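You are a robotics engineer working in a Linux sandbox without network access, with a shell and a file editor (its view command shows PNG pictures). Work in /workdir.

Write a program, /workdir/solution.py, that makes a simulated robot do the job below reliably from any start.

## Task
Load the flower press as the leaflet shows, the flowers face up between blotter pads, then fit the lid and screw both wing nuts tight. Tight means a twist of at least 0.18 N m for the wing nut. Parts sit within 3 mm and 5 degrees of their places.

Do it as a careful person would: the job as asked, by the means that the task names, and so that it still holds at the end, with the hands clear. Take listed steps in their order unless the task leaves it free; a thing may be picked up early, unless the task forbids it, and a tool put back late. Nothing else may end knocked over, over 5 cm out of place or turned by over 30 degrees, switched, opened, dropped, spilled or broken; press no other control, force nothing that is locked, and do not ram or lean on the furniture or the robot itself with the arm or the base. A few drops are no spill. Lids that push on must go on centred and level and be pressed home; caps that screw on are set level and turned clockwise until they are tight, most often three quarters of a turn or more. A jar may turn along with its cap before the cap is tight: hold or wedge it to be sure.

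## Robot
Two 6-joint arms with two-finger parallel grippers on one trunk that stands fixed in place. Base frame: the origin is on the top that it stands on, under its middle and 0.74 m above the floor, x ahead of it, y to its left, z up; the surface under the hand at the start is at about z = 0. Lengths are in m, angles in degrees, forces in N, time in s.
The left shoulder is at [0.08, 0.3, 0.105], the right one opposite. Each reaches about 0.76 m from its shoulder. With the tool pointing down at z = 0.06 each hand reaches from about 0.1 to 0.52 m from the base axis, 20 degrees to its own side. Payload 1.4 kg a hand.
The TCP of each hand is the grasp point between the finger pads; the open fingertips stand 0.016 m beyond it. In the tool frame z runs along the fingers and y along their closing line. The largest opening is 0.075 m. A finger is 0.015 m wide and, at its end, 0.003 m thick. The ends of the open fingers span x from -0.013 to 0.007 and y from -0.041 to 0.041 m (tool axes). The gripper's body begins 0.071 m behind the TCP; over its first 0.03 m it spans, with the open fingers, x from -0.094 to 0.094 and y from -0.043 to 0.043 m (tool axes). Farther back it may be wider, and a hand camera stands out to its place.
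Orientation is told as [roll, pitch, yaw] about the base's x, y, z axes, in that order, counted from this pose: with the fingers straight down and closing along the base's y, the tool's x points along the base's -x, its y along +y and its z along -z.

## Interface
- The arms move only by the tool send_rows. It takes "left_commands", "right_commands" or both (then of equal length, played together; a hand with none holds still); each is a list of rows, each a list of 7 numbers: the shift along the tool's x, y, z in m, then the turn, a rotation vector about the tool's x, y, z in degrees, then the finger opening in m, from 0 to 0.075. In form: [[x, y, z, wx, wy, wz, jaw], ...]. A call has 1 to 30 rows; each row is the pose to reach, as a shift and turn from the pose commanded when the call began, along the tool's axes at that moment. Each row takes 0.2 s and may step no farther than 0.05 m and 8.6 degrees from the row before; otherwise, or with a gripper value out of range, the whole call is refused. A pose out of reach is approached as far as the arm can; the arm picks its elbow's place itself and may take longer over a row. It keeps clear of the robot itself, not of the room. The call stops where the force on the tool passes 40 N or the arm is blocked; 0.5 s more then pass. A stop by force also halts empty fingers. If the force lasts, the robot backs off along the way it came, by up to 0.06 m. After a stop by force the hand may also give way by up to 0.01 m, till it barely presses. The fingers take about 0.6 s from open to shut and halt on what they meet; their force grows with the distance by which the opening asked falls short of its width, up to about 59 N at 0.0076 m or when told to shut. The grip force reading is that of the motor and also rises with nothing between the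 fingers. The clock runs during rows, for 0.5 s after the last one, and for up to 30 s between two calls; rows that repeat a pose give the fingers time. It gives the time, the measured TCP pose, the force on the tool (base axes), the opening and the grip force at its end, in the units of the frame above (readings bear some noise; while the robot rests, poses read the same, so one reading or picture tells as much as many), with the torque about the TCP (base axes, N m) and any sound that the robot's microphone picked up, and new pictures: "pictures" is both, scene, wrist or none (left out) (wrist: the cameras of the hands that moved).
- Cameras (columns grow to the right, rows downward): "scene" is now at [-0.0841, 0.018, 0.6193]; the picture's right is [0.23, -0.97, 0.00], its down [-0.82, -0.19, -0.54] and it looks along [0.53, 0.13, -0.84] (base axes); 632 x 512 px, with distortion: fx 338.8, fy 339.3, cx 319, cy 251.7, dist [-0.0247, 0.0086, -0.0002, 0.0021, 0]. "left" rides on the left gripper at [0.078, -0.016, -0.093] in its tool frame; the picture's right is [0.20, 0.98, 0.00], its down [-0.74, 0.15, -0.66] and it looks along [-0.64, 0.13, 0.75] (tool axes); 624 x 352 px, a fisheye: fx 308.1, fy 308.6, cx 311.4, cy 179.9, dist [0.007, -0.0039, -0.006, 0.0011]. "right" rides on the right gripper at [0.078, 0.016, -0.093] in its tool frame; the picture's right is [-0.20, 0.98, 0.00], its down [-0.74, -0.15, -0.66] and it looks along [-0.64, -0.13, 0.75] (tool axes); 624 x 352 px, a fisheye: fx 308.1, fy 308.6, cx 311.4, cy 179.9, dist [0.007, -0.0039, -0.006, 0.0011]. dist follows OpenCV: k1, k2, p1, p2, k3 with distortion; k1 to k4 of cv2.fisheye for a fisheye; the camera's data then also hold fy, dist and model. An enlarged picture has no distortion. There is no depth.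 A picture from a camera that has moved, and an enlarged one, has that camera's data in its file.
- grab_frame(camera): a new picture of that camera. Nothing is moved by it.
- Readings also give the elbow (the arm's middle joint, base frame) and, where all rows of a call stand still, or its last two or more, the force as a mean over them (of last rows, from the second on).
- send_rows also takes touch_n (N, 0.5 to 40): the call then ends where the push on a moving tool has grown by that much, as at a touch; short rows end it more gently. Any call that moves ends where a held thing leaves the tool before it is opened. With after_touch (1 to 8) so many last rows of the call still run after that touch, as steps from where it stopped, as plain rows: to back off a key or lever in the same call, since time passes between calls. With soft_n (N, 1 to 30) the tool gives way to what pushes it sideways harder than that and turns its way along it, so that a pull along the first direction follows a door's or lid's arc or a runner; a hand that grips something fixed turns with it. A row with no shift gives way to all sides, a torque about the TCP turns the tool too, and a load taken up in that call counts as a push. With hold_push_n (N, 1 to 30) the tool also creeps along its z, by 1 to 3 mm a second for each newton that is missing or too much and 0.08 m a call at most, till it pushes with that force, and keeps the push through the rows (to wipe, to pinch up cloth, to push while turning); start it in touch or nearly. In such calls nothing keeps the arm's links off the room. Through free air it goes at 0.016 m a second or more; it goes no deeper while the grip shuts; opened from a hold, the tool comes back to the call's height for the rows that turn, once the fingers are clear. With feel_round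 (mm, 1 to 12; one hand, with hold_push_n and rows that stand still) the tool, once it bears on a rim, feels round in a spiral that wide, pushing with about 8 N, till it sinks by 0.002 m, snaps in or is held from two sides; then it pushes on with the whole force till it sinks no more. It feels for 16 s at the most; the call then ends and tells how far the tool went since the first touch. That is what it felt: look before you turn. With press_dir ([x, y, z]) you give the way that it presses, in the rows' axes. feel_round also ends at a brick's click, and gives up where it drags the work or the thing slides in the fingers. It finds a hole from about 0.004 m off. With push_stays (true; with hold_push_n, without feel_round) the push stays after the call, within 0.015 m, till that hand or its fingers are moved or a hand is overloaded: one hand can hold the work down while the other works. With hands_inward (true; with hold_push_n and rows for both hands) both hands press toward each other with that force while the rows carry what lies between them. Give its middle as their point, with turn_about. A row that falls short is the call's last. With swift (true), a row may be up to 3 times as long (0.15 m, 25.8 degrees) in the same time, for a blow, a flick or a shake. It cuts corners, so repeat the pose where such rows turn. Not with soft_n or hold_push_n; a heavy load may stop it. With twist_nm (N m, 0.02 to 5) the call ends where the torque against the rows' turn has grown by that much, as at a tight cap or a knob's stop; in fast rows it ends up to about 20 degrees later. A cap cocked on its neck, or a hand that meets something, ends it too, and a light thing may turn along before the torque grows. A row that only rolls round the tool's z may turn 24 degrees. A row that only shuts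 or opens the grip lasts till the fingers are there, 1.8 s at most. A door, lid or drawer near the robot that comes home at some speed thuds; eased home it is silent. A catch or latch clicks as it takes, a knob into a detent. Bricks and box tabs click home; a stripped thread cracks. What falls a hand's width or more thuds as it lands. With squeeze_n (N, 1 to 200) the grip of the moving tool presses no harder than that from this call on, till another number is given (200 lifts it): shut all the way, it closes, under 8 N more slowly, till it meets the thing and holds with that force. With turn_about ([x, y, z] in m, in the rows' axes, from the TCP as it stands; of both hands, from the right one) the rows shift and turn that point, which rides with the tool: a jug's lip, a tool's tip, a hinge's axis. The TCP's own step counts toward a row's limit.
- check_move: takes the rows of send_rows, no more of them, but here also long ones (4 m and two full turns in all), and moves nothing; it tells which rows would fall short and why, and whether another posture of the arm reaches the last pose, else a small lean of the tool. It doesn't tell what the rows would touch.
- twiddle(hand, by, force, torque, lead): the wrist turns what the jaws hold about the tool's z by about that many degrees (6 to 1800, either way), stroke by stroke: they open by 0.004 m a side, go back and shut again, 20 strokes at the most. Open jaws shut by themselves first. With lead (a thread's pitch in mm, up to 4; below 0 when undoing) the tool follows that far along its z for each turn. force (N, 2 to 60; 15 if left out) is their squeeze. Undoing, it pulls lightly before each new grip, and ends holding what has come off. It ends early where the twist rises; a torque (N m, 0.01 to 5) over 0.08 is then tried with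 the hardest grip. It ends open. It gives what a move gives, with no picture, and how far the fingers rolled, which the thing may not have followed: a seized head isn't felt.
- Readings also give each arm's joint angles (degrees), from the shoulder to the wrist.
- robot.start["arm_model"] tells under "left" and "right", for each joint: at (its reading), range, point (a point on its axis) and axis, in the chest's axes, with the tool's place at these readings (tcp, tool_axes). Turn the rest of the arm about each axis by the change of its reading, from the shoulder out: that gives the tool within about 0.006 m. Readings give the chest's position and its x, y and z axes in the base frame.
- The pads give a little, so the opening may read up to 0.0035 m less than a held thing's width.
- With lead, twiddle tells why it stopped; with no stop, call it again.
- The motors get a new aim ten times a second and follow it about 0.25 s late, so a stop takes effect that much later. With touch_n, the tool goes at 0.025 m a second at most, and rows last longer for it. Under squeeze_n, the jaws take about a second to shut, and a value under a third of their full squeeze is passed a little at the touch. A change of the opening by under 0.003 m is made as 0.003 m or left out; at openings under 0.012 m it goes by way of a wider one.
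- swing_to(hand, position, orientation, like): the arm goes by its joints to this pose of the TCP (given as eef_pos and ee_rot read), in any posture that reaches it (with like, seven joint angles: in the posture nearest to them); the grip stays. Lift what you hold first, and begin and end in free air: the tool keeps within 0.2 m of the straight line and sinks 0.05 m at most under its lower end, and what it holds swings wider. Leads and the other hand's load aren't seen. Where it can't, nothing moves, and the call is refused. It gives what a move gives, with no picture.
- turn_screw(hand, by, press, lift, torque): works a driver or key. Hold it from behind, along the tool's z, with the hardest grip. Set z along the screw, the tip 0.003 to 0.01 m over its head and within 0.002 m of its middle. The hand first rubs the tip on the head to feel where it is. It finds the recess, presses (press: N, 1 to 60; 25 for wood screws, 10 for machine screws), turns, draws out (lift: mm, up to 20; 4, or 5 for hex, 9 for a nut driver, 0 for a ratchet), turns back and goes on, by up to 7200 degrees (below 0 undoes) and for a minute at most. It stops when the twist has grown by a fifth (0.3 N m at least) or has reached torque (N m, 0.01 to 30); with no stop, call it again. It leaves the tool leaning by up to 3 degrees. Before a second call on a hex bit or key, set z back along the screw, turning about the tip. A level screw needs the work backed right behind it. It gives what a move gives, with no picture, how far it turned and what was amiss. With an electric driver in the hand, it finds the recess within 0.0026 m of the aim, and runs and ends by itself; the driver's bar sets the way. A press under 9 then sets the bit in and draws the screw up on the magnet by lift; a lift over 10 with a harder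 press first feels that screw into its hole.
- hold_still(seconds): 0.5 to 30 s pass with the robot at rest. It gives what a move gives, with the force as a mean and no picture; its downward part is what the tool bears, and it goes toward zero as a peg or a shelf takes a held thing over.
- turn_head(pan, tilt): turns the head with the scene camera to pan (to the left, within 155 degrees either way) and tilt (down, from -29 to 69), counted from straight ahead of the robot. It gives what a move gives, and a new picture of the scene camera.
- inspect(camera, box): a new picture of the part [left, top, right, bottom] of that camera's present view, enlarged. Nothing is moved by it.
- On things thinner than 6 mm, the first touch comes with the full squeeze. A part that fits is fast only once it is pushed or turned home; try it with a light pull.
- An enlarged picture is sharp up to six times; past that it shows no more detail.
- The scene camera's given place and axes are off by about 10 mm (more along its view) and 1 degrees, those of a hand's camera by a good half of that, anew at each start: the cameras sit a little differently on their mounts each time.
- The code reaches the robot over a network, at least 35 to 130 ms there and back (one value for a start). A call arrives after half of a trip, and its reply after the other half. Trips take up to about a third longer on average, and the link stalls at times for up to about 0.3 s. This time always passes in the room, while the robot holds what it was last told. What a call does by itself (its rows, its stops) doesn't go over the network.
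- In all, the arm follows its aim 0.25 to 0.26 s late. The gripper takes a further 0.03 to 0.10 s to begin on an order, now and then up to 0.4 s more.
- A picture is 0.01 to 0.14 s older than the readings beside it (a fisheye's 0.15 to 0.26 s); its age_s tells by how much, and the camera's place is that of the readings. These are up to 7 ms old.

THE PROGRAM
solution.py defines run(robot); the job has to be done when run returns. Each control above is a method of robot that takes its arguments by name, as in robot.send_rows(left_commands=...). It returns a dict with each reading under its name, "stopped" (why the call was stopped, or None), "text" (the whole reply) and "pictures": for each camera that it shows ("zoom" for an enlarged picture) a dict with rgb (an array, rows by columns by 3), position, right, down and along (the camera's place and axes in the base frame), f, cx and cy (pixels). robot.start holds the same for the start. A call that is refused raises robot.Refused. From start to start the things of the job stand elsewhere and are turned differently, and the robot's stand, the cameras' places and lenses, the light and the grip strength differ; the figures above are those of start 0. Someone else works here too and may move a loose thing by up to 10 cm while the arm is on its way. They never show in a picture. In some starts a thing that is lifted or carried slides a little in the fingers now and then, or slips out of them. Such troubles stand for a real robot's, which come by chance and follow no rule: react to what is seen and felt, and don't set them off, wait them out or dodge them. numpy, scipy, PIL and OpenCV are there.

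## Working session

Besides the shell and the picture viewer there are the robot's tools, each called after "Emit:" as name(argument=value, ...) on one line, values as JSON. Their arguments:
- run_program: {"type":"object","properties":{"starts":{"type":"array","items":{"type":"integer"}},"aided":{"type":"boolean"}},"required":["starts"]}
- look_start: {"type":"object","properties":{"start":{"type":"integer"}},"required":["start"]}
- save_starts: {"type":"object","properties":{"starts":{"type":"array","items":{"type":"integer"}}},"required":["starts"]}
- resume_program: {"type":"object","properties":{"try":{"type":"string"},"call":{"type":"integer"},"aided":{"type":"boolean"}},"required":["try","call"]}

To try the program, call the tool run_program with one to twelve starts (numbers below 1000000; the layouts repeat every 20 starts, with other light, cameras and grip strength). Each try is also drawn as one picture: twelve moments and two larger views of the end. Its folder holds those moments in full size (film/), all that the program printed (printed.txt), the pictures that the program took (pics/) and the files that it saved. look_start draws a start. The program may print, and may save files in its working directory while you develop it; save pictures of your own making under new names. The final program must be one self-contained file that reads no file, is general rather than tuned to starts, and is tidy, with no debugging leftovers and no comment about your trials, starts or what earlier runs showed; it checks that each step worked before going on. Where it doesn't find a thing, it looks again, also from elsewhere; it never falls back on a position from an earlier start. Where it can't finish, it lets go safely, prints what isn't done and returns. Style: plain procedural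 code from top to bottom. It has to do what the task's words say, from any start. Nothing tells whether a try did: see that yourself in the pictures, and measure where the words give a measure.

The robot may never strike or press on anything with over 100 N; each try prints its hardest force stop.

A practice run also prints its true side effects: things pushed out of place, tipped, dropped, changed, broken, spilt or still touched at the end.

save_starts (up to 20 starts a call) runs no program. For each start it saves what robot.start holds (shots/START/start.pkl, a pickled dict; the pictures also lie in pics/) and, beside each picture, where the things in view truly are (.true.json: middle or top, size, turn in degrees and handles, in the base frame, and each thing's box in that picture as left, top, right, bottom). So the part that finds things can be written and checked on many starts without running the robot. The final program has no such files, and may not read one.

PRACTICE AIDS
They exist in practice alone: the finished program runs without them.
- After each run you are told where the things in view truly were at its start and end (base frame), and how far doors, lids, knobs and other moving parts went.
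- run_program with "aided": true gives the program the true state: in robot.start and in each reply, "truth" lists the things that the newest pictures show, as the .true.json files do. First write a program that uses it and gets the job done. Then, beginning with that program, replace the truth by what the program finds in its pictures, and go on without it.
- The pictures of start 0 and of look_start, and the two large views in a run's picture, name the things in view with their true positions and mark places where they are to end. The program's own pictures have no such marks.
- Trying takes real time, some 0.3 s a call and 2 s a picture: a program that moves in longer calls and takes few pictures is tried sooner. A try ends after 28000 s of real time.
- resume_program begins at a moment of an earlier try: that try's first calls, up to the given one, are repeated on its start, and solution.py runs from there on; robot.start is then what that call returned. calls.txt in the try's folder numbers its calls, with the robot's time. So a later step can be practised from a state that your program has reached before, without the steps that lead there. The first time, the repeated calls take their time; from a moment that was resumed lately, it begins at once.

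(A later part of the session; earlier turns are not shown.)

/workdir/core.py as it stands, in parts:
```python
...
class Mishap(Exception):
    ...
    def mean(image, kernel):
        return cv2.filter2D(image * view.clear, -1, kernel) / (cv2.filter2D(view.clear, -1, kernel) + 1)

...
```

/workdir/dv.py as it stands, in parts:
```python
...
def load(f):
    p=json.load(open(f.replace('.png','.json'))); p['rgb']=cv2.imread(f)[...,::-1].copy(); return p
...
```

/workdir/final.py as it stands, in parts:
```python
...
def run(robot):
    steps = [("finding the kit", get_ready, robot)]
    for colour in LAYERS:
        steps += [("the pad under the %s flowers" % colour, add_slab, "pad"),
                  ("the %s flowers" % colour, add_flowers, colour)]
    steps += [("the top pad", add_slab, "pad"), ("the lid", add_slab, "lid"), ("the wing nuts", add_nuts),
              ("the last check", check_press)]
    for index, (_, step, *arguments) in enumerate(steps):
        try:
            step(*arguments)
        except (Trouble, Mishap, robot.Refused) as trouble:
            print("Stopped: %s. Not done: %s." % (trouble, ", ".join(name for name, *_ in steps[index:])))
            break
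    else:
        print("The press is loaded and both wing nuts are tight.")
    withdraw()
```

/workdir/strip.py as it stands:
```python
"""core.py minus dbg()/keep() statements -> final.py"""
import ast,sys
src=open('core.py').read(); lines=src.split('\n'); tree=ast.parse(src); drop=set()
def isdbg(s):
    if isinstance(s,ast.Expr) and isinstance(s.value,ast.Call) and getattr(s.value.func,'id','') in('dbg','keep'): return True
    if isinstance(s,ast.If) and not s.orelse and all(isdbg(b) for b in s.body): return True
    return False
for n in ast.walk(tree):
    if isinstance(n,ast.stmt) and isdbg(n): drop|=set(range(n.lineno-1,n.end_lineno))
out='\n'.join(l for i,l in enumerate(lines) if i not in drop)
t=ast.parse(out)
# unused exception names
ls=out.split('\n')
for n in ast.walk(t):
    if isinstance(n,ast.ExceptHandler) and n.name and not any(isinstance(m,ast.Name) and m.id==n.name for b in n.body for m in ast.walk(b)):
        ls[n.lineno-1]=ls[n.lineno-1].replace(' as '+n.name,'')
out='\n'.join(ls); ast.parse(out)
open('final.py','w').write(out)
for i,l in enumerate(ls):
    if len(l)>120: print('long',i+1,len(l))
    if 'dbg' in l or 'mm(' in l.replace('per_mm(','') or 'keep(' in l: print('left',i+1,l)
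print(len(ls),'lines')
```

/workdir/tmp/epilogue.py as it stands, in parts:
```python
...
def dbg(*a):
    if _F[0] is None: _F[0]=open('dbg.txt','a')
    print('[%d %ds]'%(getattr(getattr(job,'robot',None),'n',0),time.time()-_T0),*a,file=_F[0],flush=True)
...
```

```bash
cd /workdir; cat > tmp/nz.py <<'E'
import pickle,sys,glob,re,numpy as np
for d in sorted(glob.glob('runs/%s*'%sys.argv[1])):
    L=pickle.load(open(d+'/log.pkl','rb'))
    obs={1:[],-1:[]}; lids=[]
    for e in L:
        t=e[3].get('truth') if isinstance(e[3],dict) else None
        if not t: continue
        t=t['things'] if isinstance(t,dict) else t
        b=[x for x in t if x['name']=='press base']
        if not b: continue
        c,y=np.array(b[0]['centre']),np.radians(b[0]['yaw'])
        if np.sin(y)>0: y+=np.pi
        for x in t:
            if 'lid' in x['name'] and x['centre'][2]>0.07: lids.append((e[0],x['centre'][2]*1000))
            if 'nut' in x['name']:
                p=np.array(x['centre'][:2])-c[:2]; u=p@(np.cos(y),np.sin(y))
                if abs(abs(u)-0.083)<0.003 and abs(p@(-np.sin(y),np.cos(y)))<0.003 and 0.09<x['centre'][2]<0.1005:
                    obs[int(np.sign(u))].append((e[0],x['centre'][2]*1000,x['yaw']-np.degrees(y)))
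    Z={}
    for s,o in obs.items():
        if len(o)<5: continue
        o=np.array(o); ph=np.arange(0,1,0.01)
        # z = k + phase + yaw/360 ; the phase is free, choose so that the sequence is monotone and smooth
        best=[]
        for p in ph:
            z=p+o[:,2]/360; z=z+np.round(o[:,1]-z)
            dz=np.diff(z); best.append(((dz>0.2)|(dz<-0.62)).sum())
        best=np.array(best); ok=ph[best==best.min()]
        p=np.angle(np.exp(2j*np.pi*ok).mean())/2/np.pi
        z=p+o[:,2]/360; z=z+np.round(o[:,1]-z); Z[s]=(o[:,0],z-9,len(ok)/200,best.min())
    print(d[-2:],{s:(len(v[0]),v[2],v[3]) for s,v in Z.items()},'lid flips',[n for (n,a),(m,b) in zip(lids[1:],lids) if a!=b and a<82][-4:],lids[-1])
    side=0; out=[]
    for l in open(d+'/dbg.txt'):
        m=re.match(r'\[(\d+) (\d+)s\] (.*)',l)
        if not m: continue
        n,s=int(m.group(1)),m.group(3)
        if s.startswith('SCREW'): side=int(s.split()[1])
        elif s.startswith('turned') and side in Z:
            f=s.split(); z=float(f[4])
            if z<88:
                c,zz=Z[side][:2]; i=np.searchsorted(c,n-3)-1
                out.append('%d%s %.1f/%.1f'%(n,'+' if side>0 else '-',z,zz[i]))
    print('    ','  '.join(out))
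E
python3 tmp/nz.py 049
```

```text
72 {1: (330, 0.195, np.int64(0))} lid flips [640, 771, 772, 782] (846, 80.0)
     706+ 87.6/87.8  732+ 87.1/87.3  758+ 86.6/86.8  784+ 86.1/86.3  813+ 85.6/85.8
73 {1: (333, 0.14, np.int64(5))} lid flips [443, 444, 565, 702] (797, 80.0)
     573+ 87.9/88.3  633+ 87.4/87.8  660+ 87.0/87.3  686+ 86.5/86.8  734+ 86.0/86.3  776+ 85.5/85.9  785+ 85.3/85.6
74 {1: (335, 0.155, np.int64(0))} lid flips [492, 494, 557, 700] (771, 80.0)
     628+ 87.4/87.8  658+ 86.9/87.3  688+ 86.4/86.8  716+ 85.9/86.3  741+ 85.4/85.8
75 {1: (318, 0.15, np.int64(4))} lid flips [517, 642, 651, 652] (726, 80.0)
     525+ 87.8/88.3  581+ 87.3/87.8  613+ 86.8/87.3  641+ 86.3/86.8  669+ 85.8/86.3  694+ 85.3/85.8
76 {-1: (265, 0.12, np.int64(6))} lid flips [540, 541, 556, 701] (773, 80.0)
     616- 87.4/87.9  638- 87.1/87.6  662- 86.8/87.3  687- 86.3/86.8  715- 85.9/86.4  744- 85.4/85.9
77 {1: (300, 0.17, np.int64(0))} lid flips [651, 661, 664, 675] (706, 80.0)
     537+ 87.7/87.8  602+ 87.2/87.3  624+ 86.7/86.8  650+ 86.3/86.3  678+ 86.1/86.1
78 {1: (354, 0.15, np.int64(4))} lid flips [390, 391, 549, 693] (776, 80.0)
     557+ 87.9/88.2  625+ 87.4/87.7  651+ 86.9/87.2  681+ 86.4/86.7  732+ 85.9/86.2  766+ 85.4/85.7
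79 {1: (349, 0.19, np.int64(7))} lid flips [465, 466, 528, 692] (761, 80.0)
     536+ 87.8/88.2  592+ 87.3/87.7  614+ 86.8/87.2  642+ 86.4/86.7  694+ 85.9/86.2  720+ 85.4/85.7  751+ 84.9/86.2
80 {1: (326, 0.14, np.int64(0))} lid flips [547, 549, 614, 752] (825, 80.0)
     622+ 87.7/88.2  699+ 87.2/87.7  723+ 86.7/87.2  753+ 86.2/86.7  781+ 85.7/86.2  813+ 85.2/85.7
81 {1: (360, 0.14, np.int64(0))} lid flips [463, 464, 611, 741] (847, 80.0)
     619+ 87.7/88.1  671+ 87.2/87.6  701+ 86.9/87.2  727+ 86.4/86.8  771+ 85.9/86.3  819+ 85.4/85.8
82 {1: (321, 0.16, np.int64(0))} lid flips [514, 633, 644, 645] (721, 80.0)
     578+ 87.4/87.8  608+ 86.9/87.3  632+ 86.4/86.8  660+ 85.9/86.3  691+ 85.4/85.8
83 {1: (310, 0.16, np.int64(2))} lid flips [476, 477, 539, 671] (741, 80.0)
     547+ 87.9/88.3  603+ 87.4/87.8  635+ 86.9/87.3  659+ 86.4/86.8  687+ 85.9/86.3  712+ 85.4/85.8
```

```bash
cd /workdir; python3 - <<'E'
p='src/90_run.py'; s=open(p).read()
s=s.replace("        except (Trouble, Mishap, robot.Refused) as trouble:\n","        except Exception as trouble:\n")
open(p,'w').write(s)
E
./build.sh; python3 strip.py; python3 lint.py; cp solution.py tmp/solution_049_logged.py; cp final.py solution.py; grep -n "dbg\|keep(\|mm(\|open(\|import\|truth\|pickle" solution.py; grep -n "#" solution.py | grep -v "# ---" ; python3 -c "import ast,sys; ast.parse(open('solution.py').read()); import solution; print('ok')"
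```

```text
2388 lines
unused: ['run']
long lines: []
7:from itertools import product
8:from types import SimpleNamespace as Bag
10:import cv2
11:import numpy as np
12:from scipy.ndimage import gaussian_filter1d, map_coordinates
13:from scipy.optimize import least_squares, nnls
14:from scipy.spatial import cKDTree
15:from scipy.spatial.transform import Rotation
849:def pixels_per_mm(view, place):
873:    per_mm = pixels_per_mm(view, T[:3, 3])
901:    thread = 0.35 * pixels_per_mm(view, place)
917:    per_mm, middle = pixels_per_mm(view, T[:3, 3]), project(view, apply(T, HEART_Z * UP))
941:    per_mm = pixels_per_mm(view, T[:3, 3])
20:# The kit, in metres. Slabs are given as half length, half width and thickness.
32:# The robot.
41:# Fingers that are told to shut may crush a flower, however light the squeeze; a fixed opening bounds their travel.
44:# Friction and play are mastered by bringing each joint to rest from the same side, the way of RUN_UP.
143:# An arm's errors: joint offsets, sag for each metre of lever, the camera's twist, the stand's shift and tilt.
659:# An edge point holds: place, direction along the edge, direction across it, rounding and its look.
1987:# The wrist's reading at the twist asked for, its own friction included.
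2121:            # The bolt has come up with the nut, which had caught the thread after all.
ok
```

```bash
cd /workdir; diff core.py final.py | grep -v "dbg(\|keep(" | grep "^[<>]" | head -20; sed -n '519,815p' final.py
```

```text
<         except Mishap as mishap:
>         except Mishap:
<     if fit:
<     except Mishap as mishap:
>     except Mishap:
<         except Mishap as mishap:
>         except Mishap:
<     except Mishap as mishap:
>     except Mishap:
<         except Mishap as mishap:
>         except Mishap:
# ---------------------------------------------------------------- pictures

def camera_pose(picture):
    return pose(squared([picture["right"], picture["down"], picture["along"]]), picture["position"])


def project(view, points):
    """The pixels at which points of the base frame show."""
    lens = view.lens
    x, y, z = np.moveaxis((np.asarray(points, float) - view.T[:3, 3]) @ view.T[:3, :3], -1, 0)
    if lens.get("model") == "fisheye":
        radius = np.hypot(x, y) + 1e-12
        angle = np.minimum(np.arctan2(radius, z), 1.5)
        scale = angle * np.polyval([*lens["dist"][::-1], 1], angle ** 2) / radius
        u, v = x * scale, y * scale
    else:
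        u, v = x / np.maximum(z, 1e-3), y / np.maximum(z, 1e-3)
        if "dist" in lens:
            k1, k2, p1, p2, k3 = lens["dist"]
            r2 = np.minimum(u * u + v * v, 4)
            scale = 1 + r2 * (k1 + r2 * (k2 + r2 * k3))
            u, v = (u * scale + 2 * p1 * u * v + p2 * (r2 + 2 * u * u),
                    v * scale + p1 * (r2 + 2 * v * v) + 2 * p2 * u * v)
    return np.stack([lens["cx"] + lens["f"] * u, lens["cy"] + lens.get("fy", lens["f"]) * v], -1).clip(-3e3, 3e3)


def sample(image, pixels, outside=0.0):
    grid = pixels.reshape(len(pixels), -1, 2).astype(np.float32)
    values = cv2.remap(image, grid[..., 0], grid[..., 1], cv2.INTER_LINEAR,
                       borderMode=cv2.BORDER_CONSTANT, borderValue=(outside,) * 4)
    return values.reshape(pixels.shape[:-1] + image.shape[2:])


def lens_of(picture):
    return {"size": np.shape(picture["rgb"])[:2], **{k: v for k, v in picture.items() if k != "rgb"}}


def make_view(picture, T, tint):
    """A picture with its camera's pose, and two hue maps that count from the board's colour."""
    rgb = np.asarray(picture["rgb"], np.float32) + 4
    log = np.log(rgb)
    tint = (0, 0) if tint is None else tint
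    view = Bag(lens=lens_of(picture), T=T, rgb=rgb,
               red=log[..., 0] - log[..., 1] - np.float32(tint[0]),
               yellow=log[..., 1] - log[..., 2] - np.float32(tint[1]),
               light=rgb.mean(2), clear=np.ones(rgb.shape[:2], np.float32))
    view.clear[:3] = view.clear[-3:] = view.clear[:, :3] = view.clear[:, -3:] = 0
    return view


def hide(view, corners, margin=3):
    """Marks the part of the picture that a convex body covers."""
    corners = np.asarray(corners)
    share = np.linspace(0, 1, 5)[:, None, None, None]
    points = (corners[:, None] * share + corners[None] * (1 - share)).reshape(-1, 3)
    hull = cv2.convexHull(project(view, points).round().astype(np.int32))
    view.clear = view.clear.copy()
    cv2.fillConvexPoly(view.clear, hull, 0)
    cv2.polylines(view.clear, [hull], True, 0, 2 * margin + 1)


def finger_parts(width):
    """Convex pieces of both fingers, in the tool's frame."""
    rings = np.array([(16, -5.2, 5.5, 0, 3.2), (-3, -20, 5.5, 0, 6), (-24, -34.5, 6.5, 1, 12),
                      (-47.5, -45.5, 7, 3, 22), (-77.5, -25, 9, 6, 29)]) / 1000
    return [np.array([(x, side * (width / 2 + y), z) for z, back, front, inner, outer in rings[k:k + 2]
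                      for x in (back, front) for y in (inner, outer)]) for side in (-1, 1) for k in range(4)]


def hand_view(arm, points=None):
    """What the hand's camera sees now; enlarged round the points if there are any."""
    camera = tool(arm) @ arm.eye
    if points is not None:
        picture = job.robot.inspect(camera=arm.name, box=zoom_box(arm.lens, camera, points))["pictures"]["zoom"]
    else:
        picture = (arm.reply.get("pictures") or job.robot.grab_frame(camera=arm.name)["pictures"])[arm.name]
    view = make_view(picture, camera, arm.tint)
    for part in finger_parts(arm.width):
        hide(view, apply(tool(arm), part), 2 + round(picture["f"] / 300) if arm.tips else 18)
    return view


def zoom_box(lens, camera, points):
    pixels = project(Bag(lens=lens, T=camera), points)
    height, width = lens["size"]
    low, high = pixels.min(0).clip(0, [width - 20, height - 20]), pixels.max(0).clip(20, [width, height])
    return [int(low[0]), int(low[1]), int(high[0]), int(high[1])]


def scene_view(points):
    """An enlarged picture from the scene camera that takes in these points."""
    camera = nudged(job.scene_given, job.scene_errors)
    picture = job.robot.inspect(camera="scene", box=zoom_box(job.scene_lens, camera, points))["pictures"]["zoom"]
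    view = make_view(picture, camera, job.scene_tint)
    for arm in job.arms:
        T, places, _ = chain(arm, posture(arm))
        spine = [arm.points[0] * [1, 1, 0], *places[1:5], T[:3, 3] - 0.06 * T[:3, 2]]
        for a, b in zip(spine, spine[1:]):
            hide(view, np.vstack([box_corners(0.03, 0.03, -0.03, 0.03) + end for end in (a, b)]))
        for part in finger_parts(arm.width) + [box_corners(0.1, 0.045, -0.11, -0.07)]:
            hide(view, apply(T, part))
    return view


def box_corners(half_x, half_y, low, high):
    return np.array([(x, y, z) for x in (-half_x, half_x) for y in (-half_y, half_y) for z in (low, high)])


def ground_grid(centre, half_x, half_y, z, cell):
    xs, ys = np.arange(-half_x, half_x + 1e-9, cell), np.arange(-half_y, half_y + 1e-9, cell)
    return np.stack(np.broadcast_arrays(centre[0] + xs[:, None], centre[1] + ys[None], z), -1)


def ramp(values, low, high):
    return np.clip((values - low) / (high - low), 0, 1).astype(np.float32)


def likeness(view, kind):
    """From 0 to 1, how much each pixel has the colour of this kind of thing."""
    red, yellow = (cv2.GaussianBlur(channel, (0, 0), 0.8) for channel in (view.red, view.yellow))
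    if kind == "pad":
        return ramp(red + 0.5 * yellow, -0.09, -0.19) * ramp(yellow, -0.6, -0.45)
    if kind in ("base", "lid"):
        return ramp(red, 0.07, 0.15) * ramp(yellow, -0.15, -0.02) * ramp(yellow - red, 0.4, 0.2)
    if kind == "board":
        return ramp(np.abs(red), 0.08, 0.04) * ramp(np.abs(yellow), 0.14, 0.08)
    if kind == "green":
        return ramp(red, -0.19, -0.3) * ramp(yellow, -0.2, -0.05)
    if kind == "brass":
        return ramp(yellow - 0.5 * red, 0.15, 0.35)
    rosy = ramp(red - 0.45 * yellow, 0.16, 0.3) * ramp(yellow, -0.12, -0.28)
    if kind == "purple":
        return rosy * ramp(red + 0.4 * yellow, 0.07, 0.01)
    if kind == "pink":
        return rosy * ramp(red + 0.4 * yellow, 0.01, 0.07)
    return ramp(yellow - red, 0.18, 0.42)


# ---------------------------------------------------------------- fitting known shapes to pictures

# An edge point holds: place, direction along the edge, direction across it, rounding and its look.
PALE_ENDS, DARK_LINE, RED_ENDS, LIGHT_ENDS = range(4)
SEARCH = (14, 10, 6, 4, 2.5, 2)
WIDE_SEARCH = (24, 16, 10, 6, 4, 2.5, 2)


def straight(a, b, across, look, step=0.005, rounding=0.0):
    a, b = np.array(a, float), np.array(b, float)
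    count = max(2, round(np.linalg.norm(b - a) / step))
    return np.array([[*a + (b - a) * (k + 0.5) / count, *unit(b - a), *across, rounding, look]
                     for k in range(count)])


def oval(centre, rx, ry, count, look, inward=False, yaw=0.0):
    angle = (np.arange(count) + 0.5) * 2 * np.pi / count
    cos, sin, zero = np.cos(angle), np.sin(angle), np.zeros(count)
    R = spin(yaw * UP).T
    return np.c_[np.c_[rx * cos, ry * sin, zero] @ R + centre, unit(np.c_[-rx * sin, ry * cos, zero]) @ R,
                 unit(np.c_[ry * cos, rx * sin, zero]) @ R * (-1 if inward else 1), zero, zero + look]


def placed(T, edges):
    R = T[:3, :3].T
    return np.c_[apply(T, edges[:, :3]), edges[:, 3:6] @ R, edges[:, 6:9] @ R, edges[:, 9:]]


def slab_edges(kind, camera, bolts_from=0.0, holes=True):
    """The edges of a slab, from the middle of its top, as a camera at this place sees them."""
    length, width, thick = SLAB[kind]
    inset, bevel = (0.0002, 0.0) if kind == "pad" else (0.0016, 0.0015)
    parts = []
    for out, far, along, half in (((1, 0, 0), length, (0, 1, 0), width), ((0, 1, 0), width, (1, 0, 0), length)):
        for sign in (-1, 1):
            out_, along_ = sign * np.array(out, float), (half - 0.005) * np.array(along, float)
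            near = kind != "pad" and camera @ out_ > far
            middle = (far - inset) * out_ - (thick - bevel if near else bevel) * UP
            parts.append(straight(middle - along_, middle + along_, out_, PALE_ENDS if kind == "pad" else RED_ENDS,
                                  0.006 if half > 0.05 else 0.003, bevel))
    if kind == "pad":
        parts += [oval((k * SPOT_PITCH, 0, 0), SPOT_R, SPOT_R, 28, DARK_LINE) for k in (-1, 0, 1)]
    if kind != "base" and holes:
        parts += [oval((k * BOLT_X, 0, -0.7 * bevel), HOLE_R, HOLE_R, 10, LIGHT_ENDS, True) for k in (-1, 1)]
    if kind == "lid":
        for x, size in ((-0.04, 0.008), (0.0, 0.012), (0.04, 0.008)):
            for yaw in np.arange(8) * 45 * DEG:
                centre = (x + size * np.cos(yaw), size * np.sin(yaw), 0)
                parts.append(oval(centre, 0.5 * size, 0.24 * size, 4, LIGHT_ENDS, True, yaw))
    if kind == "base":
        for x in (-BOLT_X, BOLT_X):
            across = unit(np.cross(UP, camera - (x, 0, 0)))
            top = BOLT_TOP - RESTING_TOP["base"] - 0.002
            parts += [straight((x, 0, min(bolts_from + 0.003, top - 0.005)), (x, 0, top), side * across,
                               RED_ENDS, 0.005, -0.9 * BOLT_R) for side in (-1, 1)]
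    return np.vstack(parts)


def outline_points(view, edges):
    """Where edges lie as seen from the camera: a rounded edge shows at its silhouette."""
    side = unit(np.cross(edges[:, 3:6], edges[:, :3] - view.T[:3, 3]))
    side *= np.sign((side * edges[:, 6:9]).sum(1))[:, None]
    return edges[:, :3] + edges[:, 9:10] * side, side


def find_edges(view, edges, search):
    """For each edge point, the pixel nearby at which the picture shows such an edge."""
    points, side = outline_points(view, edges)
    pixel = project(view, points)
    along = unit(project(view, points + 1e-4 * edges[:, 3:6]) - pixel)
    normal = along[:, ::-1] * [-1, 1]
    normal *= np.sign(((project(view, points + 1e-4 * side) - pixel) * normal).sum(1))[:, None]
    offsets = np.arange(-search - 4, search + 4.1, 0.5)
    grid = (pixel[:, None, None] + offsets[None, :, None, None] * normal[:, None, None]
            + np.array([-1.2, 0, 1.2])[None, None, :, None] * along[:, None, None])
    look = edges[:, 10].astype(int)
    profile = np.choose(look[:, None], [sample(channel, grid, 1.0).mean(2)
                                        for channel in (view.rgb[..., 2], view.light, view.red, view.light)])
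    brightness = np.where(look[:, None] == RED_ENDS, 1.0, gaussian_filter1d(profile, 4, axis=1))
    response = np.where(look[:, None] == DARK_LINE, gaussian_filter1d(profile, 2.0, axis=1, order=2, truncate=6),
                        -gaussian_filter1d(profile, 2.0, axis=1, order=1))
    strength = response / brightness / np.array([0.015, 0.002, 0.008, 0.015])[look][:, None]
    peak = (response > np.roll(response, 1, 1)) & (response >= np.roll(response, -1, 1)) & (np.abs(offsets) <= search)
    score = np.where(peak & (strength > 1), np.minimum(strength, 3 + 0.1 * strength), 0)
    score *= np.exp(-0.5 * (offsets / search) ** 2)
    rows, best = np.arange(len(edges)), score.argmax(1).clip(1, len(offsets) - 2)
    before, top, after = (response[rows, best + k] for k in (-1, 0, 1))
    shift = offsets[best] + 0.25 * np.clip((before - after) / np.minimum(before - 2 * top + after, -1e-9), -1, 1)
    found = pixel + shift[:, None] * normal
    visible = sample(view.clear, pixel[:, None])[:, 0] > 0.99
    usable = visible & (score[rows, best] > 0) & (sample(view.clear, found[:, None])[:, 0] > 0.99)
    return points, found, normal, usable, visible


def fit_shape(view, T, edges, spread, searches):
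    """Fits a shape's pose to the picture. Spread is how far the first guess may be off, as a twist."""
    guess, prior = T, np.diag(1 / np.asarray(spread, float) ** 2)
    for search in searches:
        points, found, normal, usable, visible = find_edges(view, placed(T, edges), search)
        if usable.sum() < 12:
            return Bag(T=guess, share=0.0, count=0, information=prior * 0)
        local = apply(inverse(T), points[usable])
        found, normal, scale = found[usable], normal[usable], max(0.5, search / 4)
        for _ in range(4):
            points = apply(T, local)
            pixel = project(view, points)
            miss = ((found - pixel) * normal).sum(1)
            slope = np.stack([((project(view, points + 1e-5 * axis) - pixel) * normal).sum(1) / 1e-5
                              for axis in np.eye(3)], 1)
            J = np.c_[slope, np.cross(points - T[:3, 3], slope)]
            weight = 1 / (1 + (miss / scale) ** 2) / (2 * scale) ** 2
            information = J.T @ (weight[:, None] * J)
            T = nudged(T, np.linalg.solve(information + prior, J.T @ (weight * miss) + prior @ gap(guess, T)))
    count = int((np.abs(miss) < 1.0).sum())
    return Bag(T=T, share=count / visible.sum(), count=count, information=information)


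def fit_slab(view, kind, T, spread, searches=SEARCH, **options):
    edges = slab_edges(kind, apply(inverse(T), view.T[:3, 3]), **options)
    return fit_shape(view, T, edges, spread, searches)


def search_slab(view, kind, T, spread, **options):
    """Fits a slab whose pose is only roughly known, from several first guesses if need be."""
    fits = [fit_slab(view, kind, T, spread, WIDE_SEARCH, **options)]
    for along, across, turn in ((0, 5, 4), (0, -5, -4), (0, 5, -4), (0, -5, 4), (8, 0, 0), (-8, 0, 0),
                                (0, 11, 0), (0, -11, 0)):
        if fits[-1].share > 0.8:
            break
        fits.append(fit_slab(view, kind, T @ level(along / 1000, across / 1000, 0, turn * DEG), spread, **options))
    return max(fits, key=lambda fit: fit.share)


def slab_candidates(view, kind, centre, half_x, half_y, z, count, yaws=np.arange(0, 180, 4) * DEG):
    """The poses at which a slab's colour and size fit the picture best."""
    cell = 0.003
    length, width, thick = SLAB[kind]
    grid = ground_grid(centre, half_x + 0.12, half_y + 0.12, z - (0 if kind == "pad" else thick / 2), cell)
    pixels = project(view, grid)
    evidence = (2 * sample(likeness(view, kind), pixels) - 1) * sample(view.clear, pixels)
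    offsets = ground_grid((0, 0), 0.126, 0.126, 0, cell)
    scores = []
    for yaw in yaws:
        local = np.abs(offsets @ spin(yaw * UP))
        beyond = np.maximum(local[..., 0] - length, local[..., 1] - width - (0 if kind == "pad" else 0.004))
        inside, rim, ring = beyond < 0, (beyond < 0) & (beyond > -0.01), (beyond > 0) & (beyond < 0.01)
        kernel = 0.25 * inside / inside.sum() + 0.25 * rim / rim.sum() - 0.5 * ring / ring.sum()
        scores.append(cv2.filter2D(evidence, -1, kernel.astype(np.float32), borderType=cv2.BORDER_CONSTANT))
    best, turn = np.max(scores, 0), np.argmax(scores, 0)
    best[(np.abs(grid[..., :2] - centre[:2]) > (half_x, half_y)).any(-1)] = -1
    poses = []
    while len(poses) < count and best.max() > 0.15:
        at = np.unravel_index(best.argmax(), best.shape)
        poses.append(level(*grid[at][:2], z, yaws[turn[at]]))
        best[np.linalg.norm(grid - grid[at], axis=-1) < 0.045] = -1
    return poses


# ---------------------------------------------------------------- flowers and nuts in pictures
```

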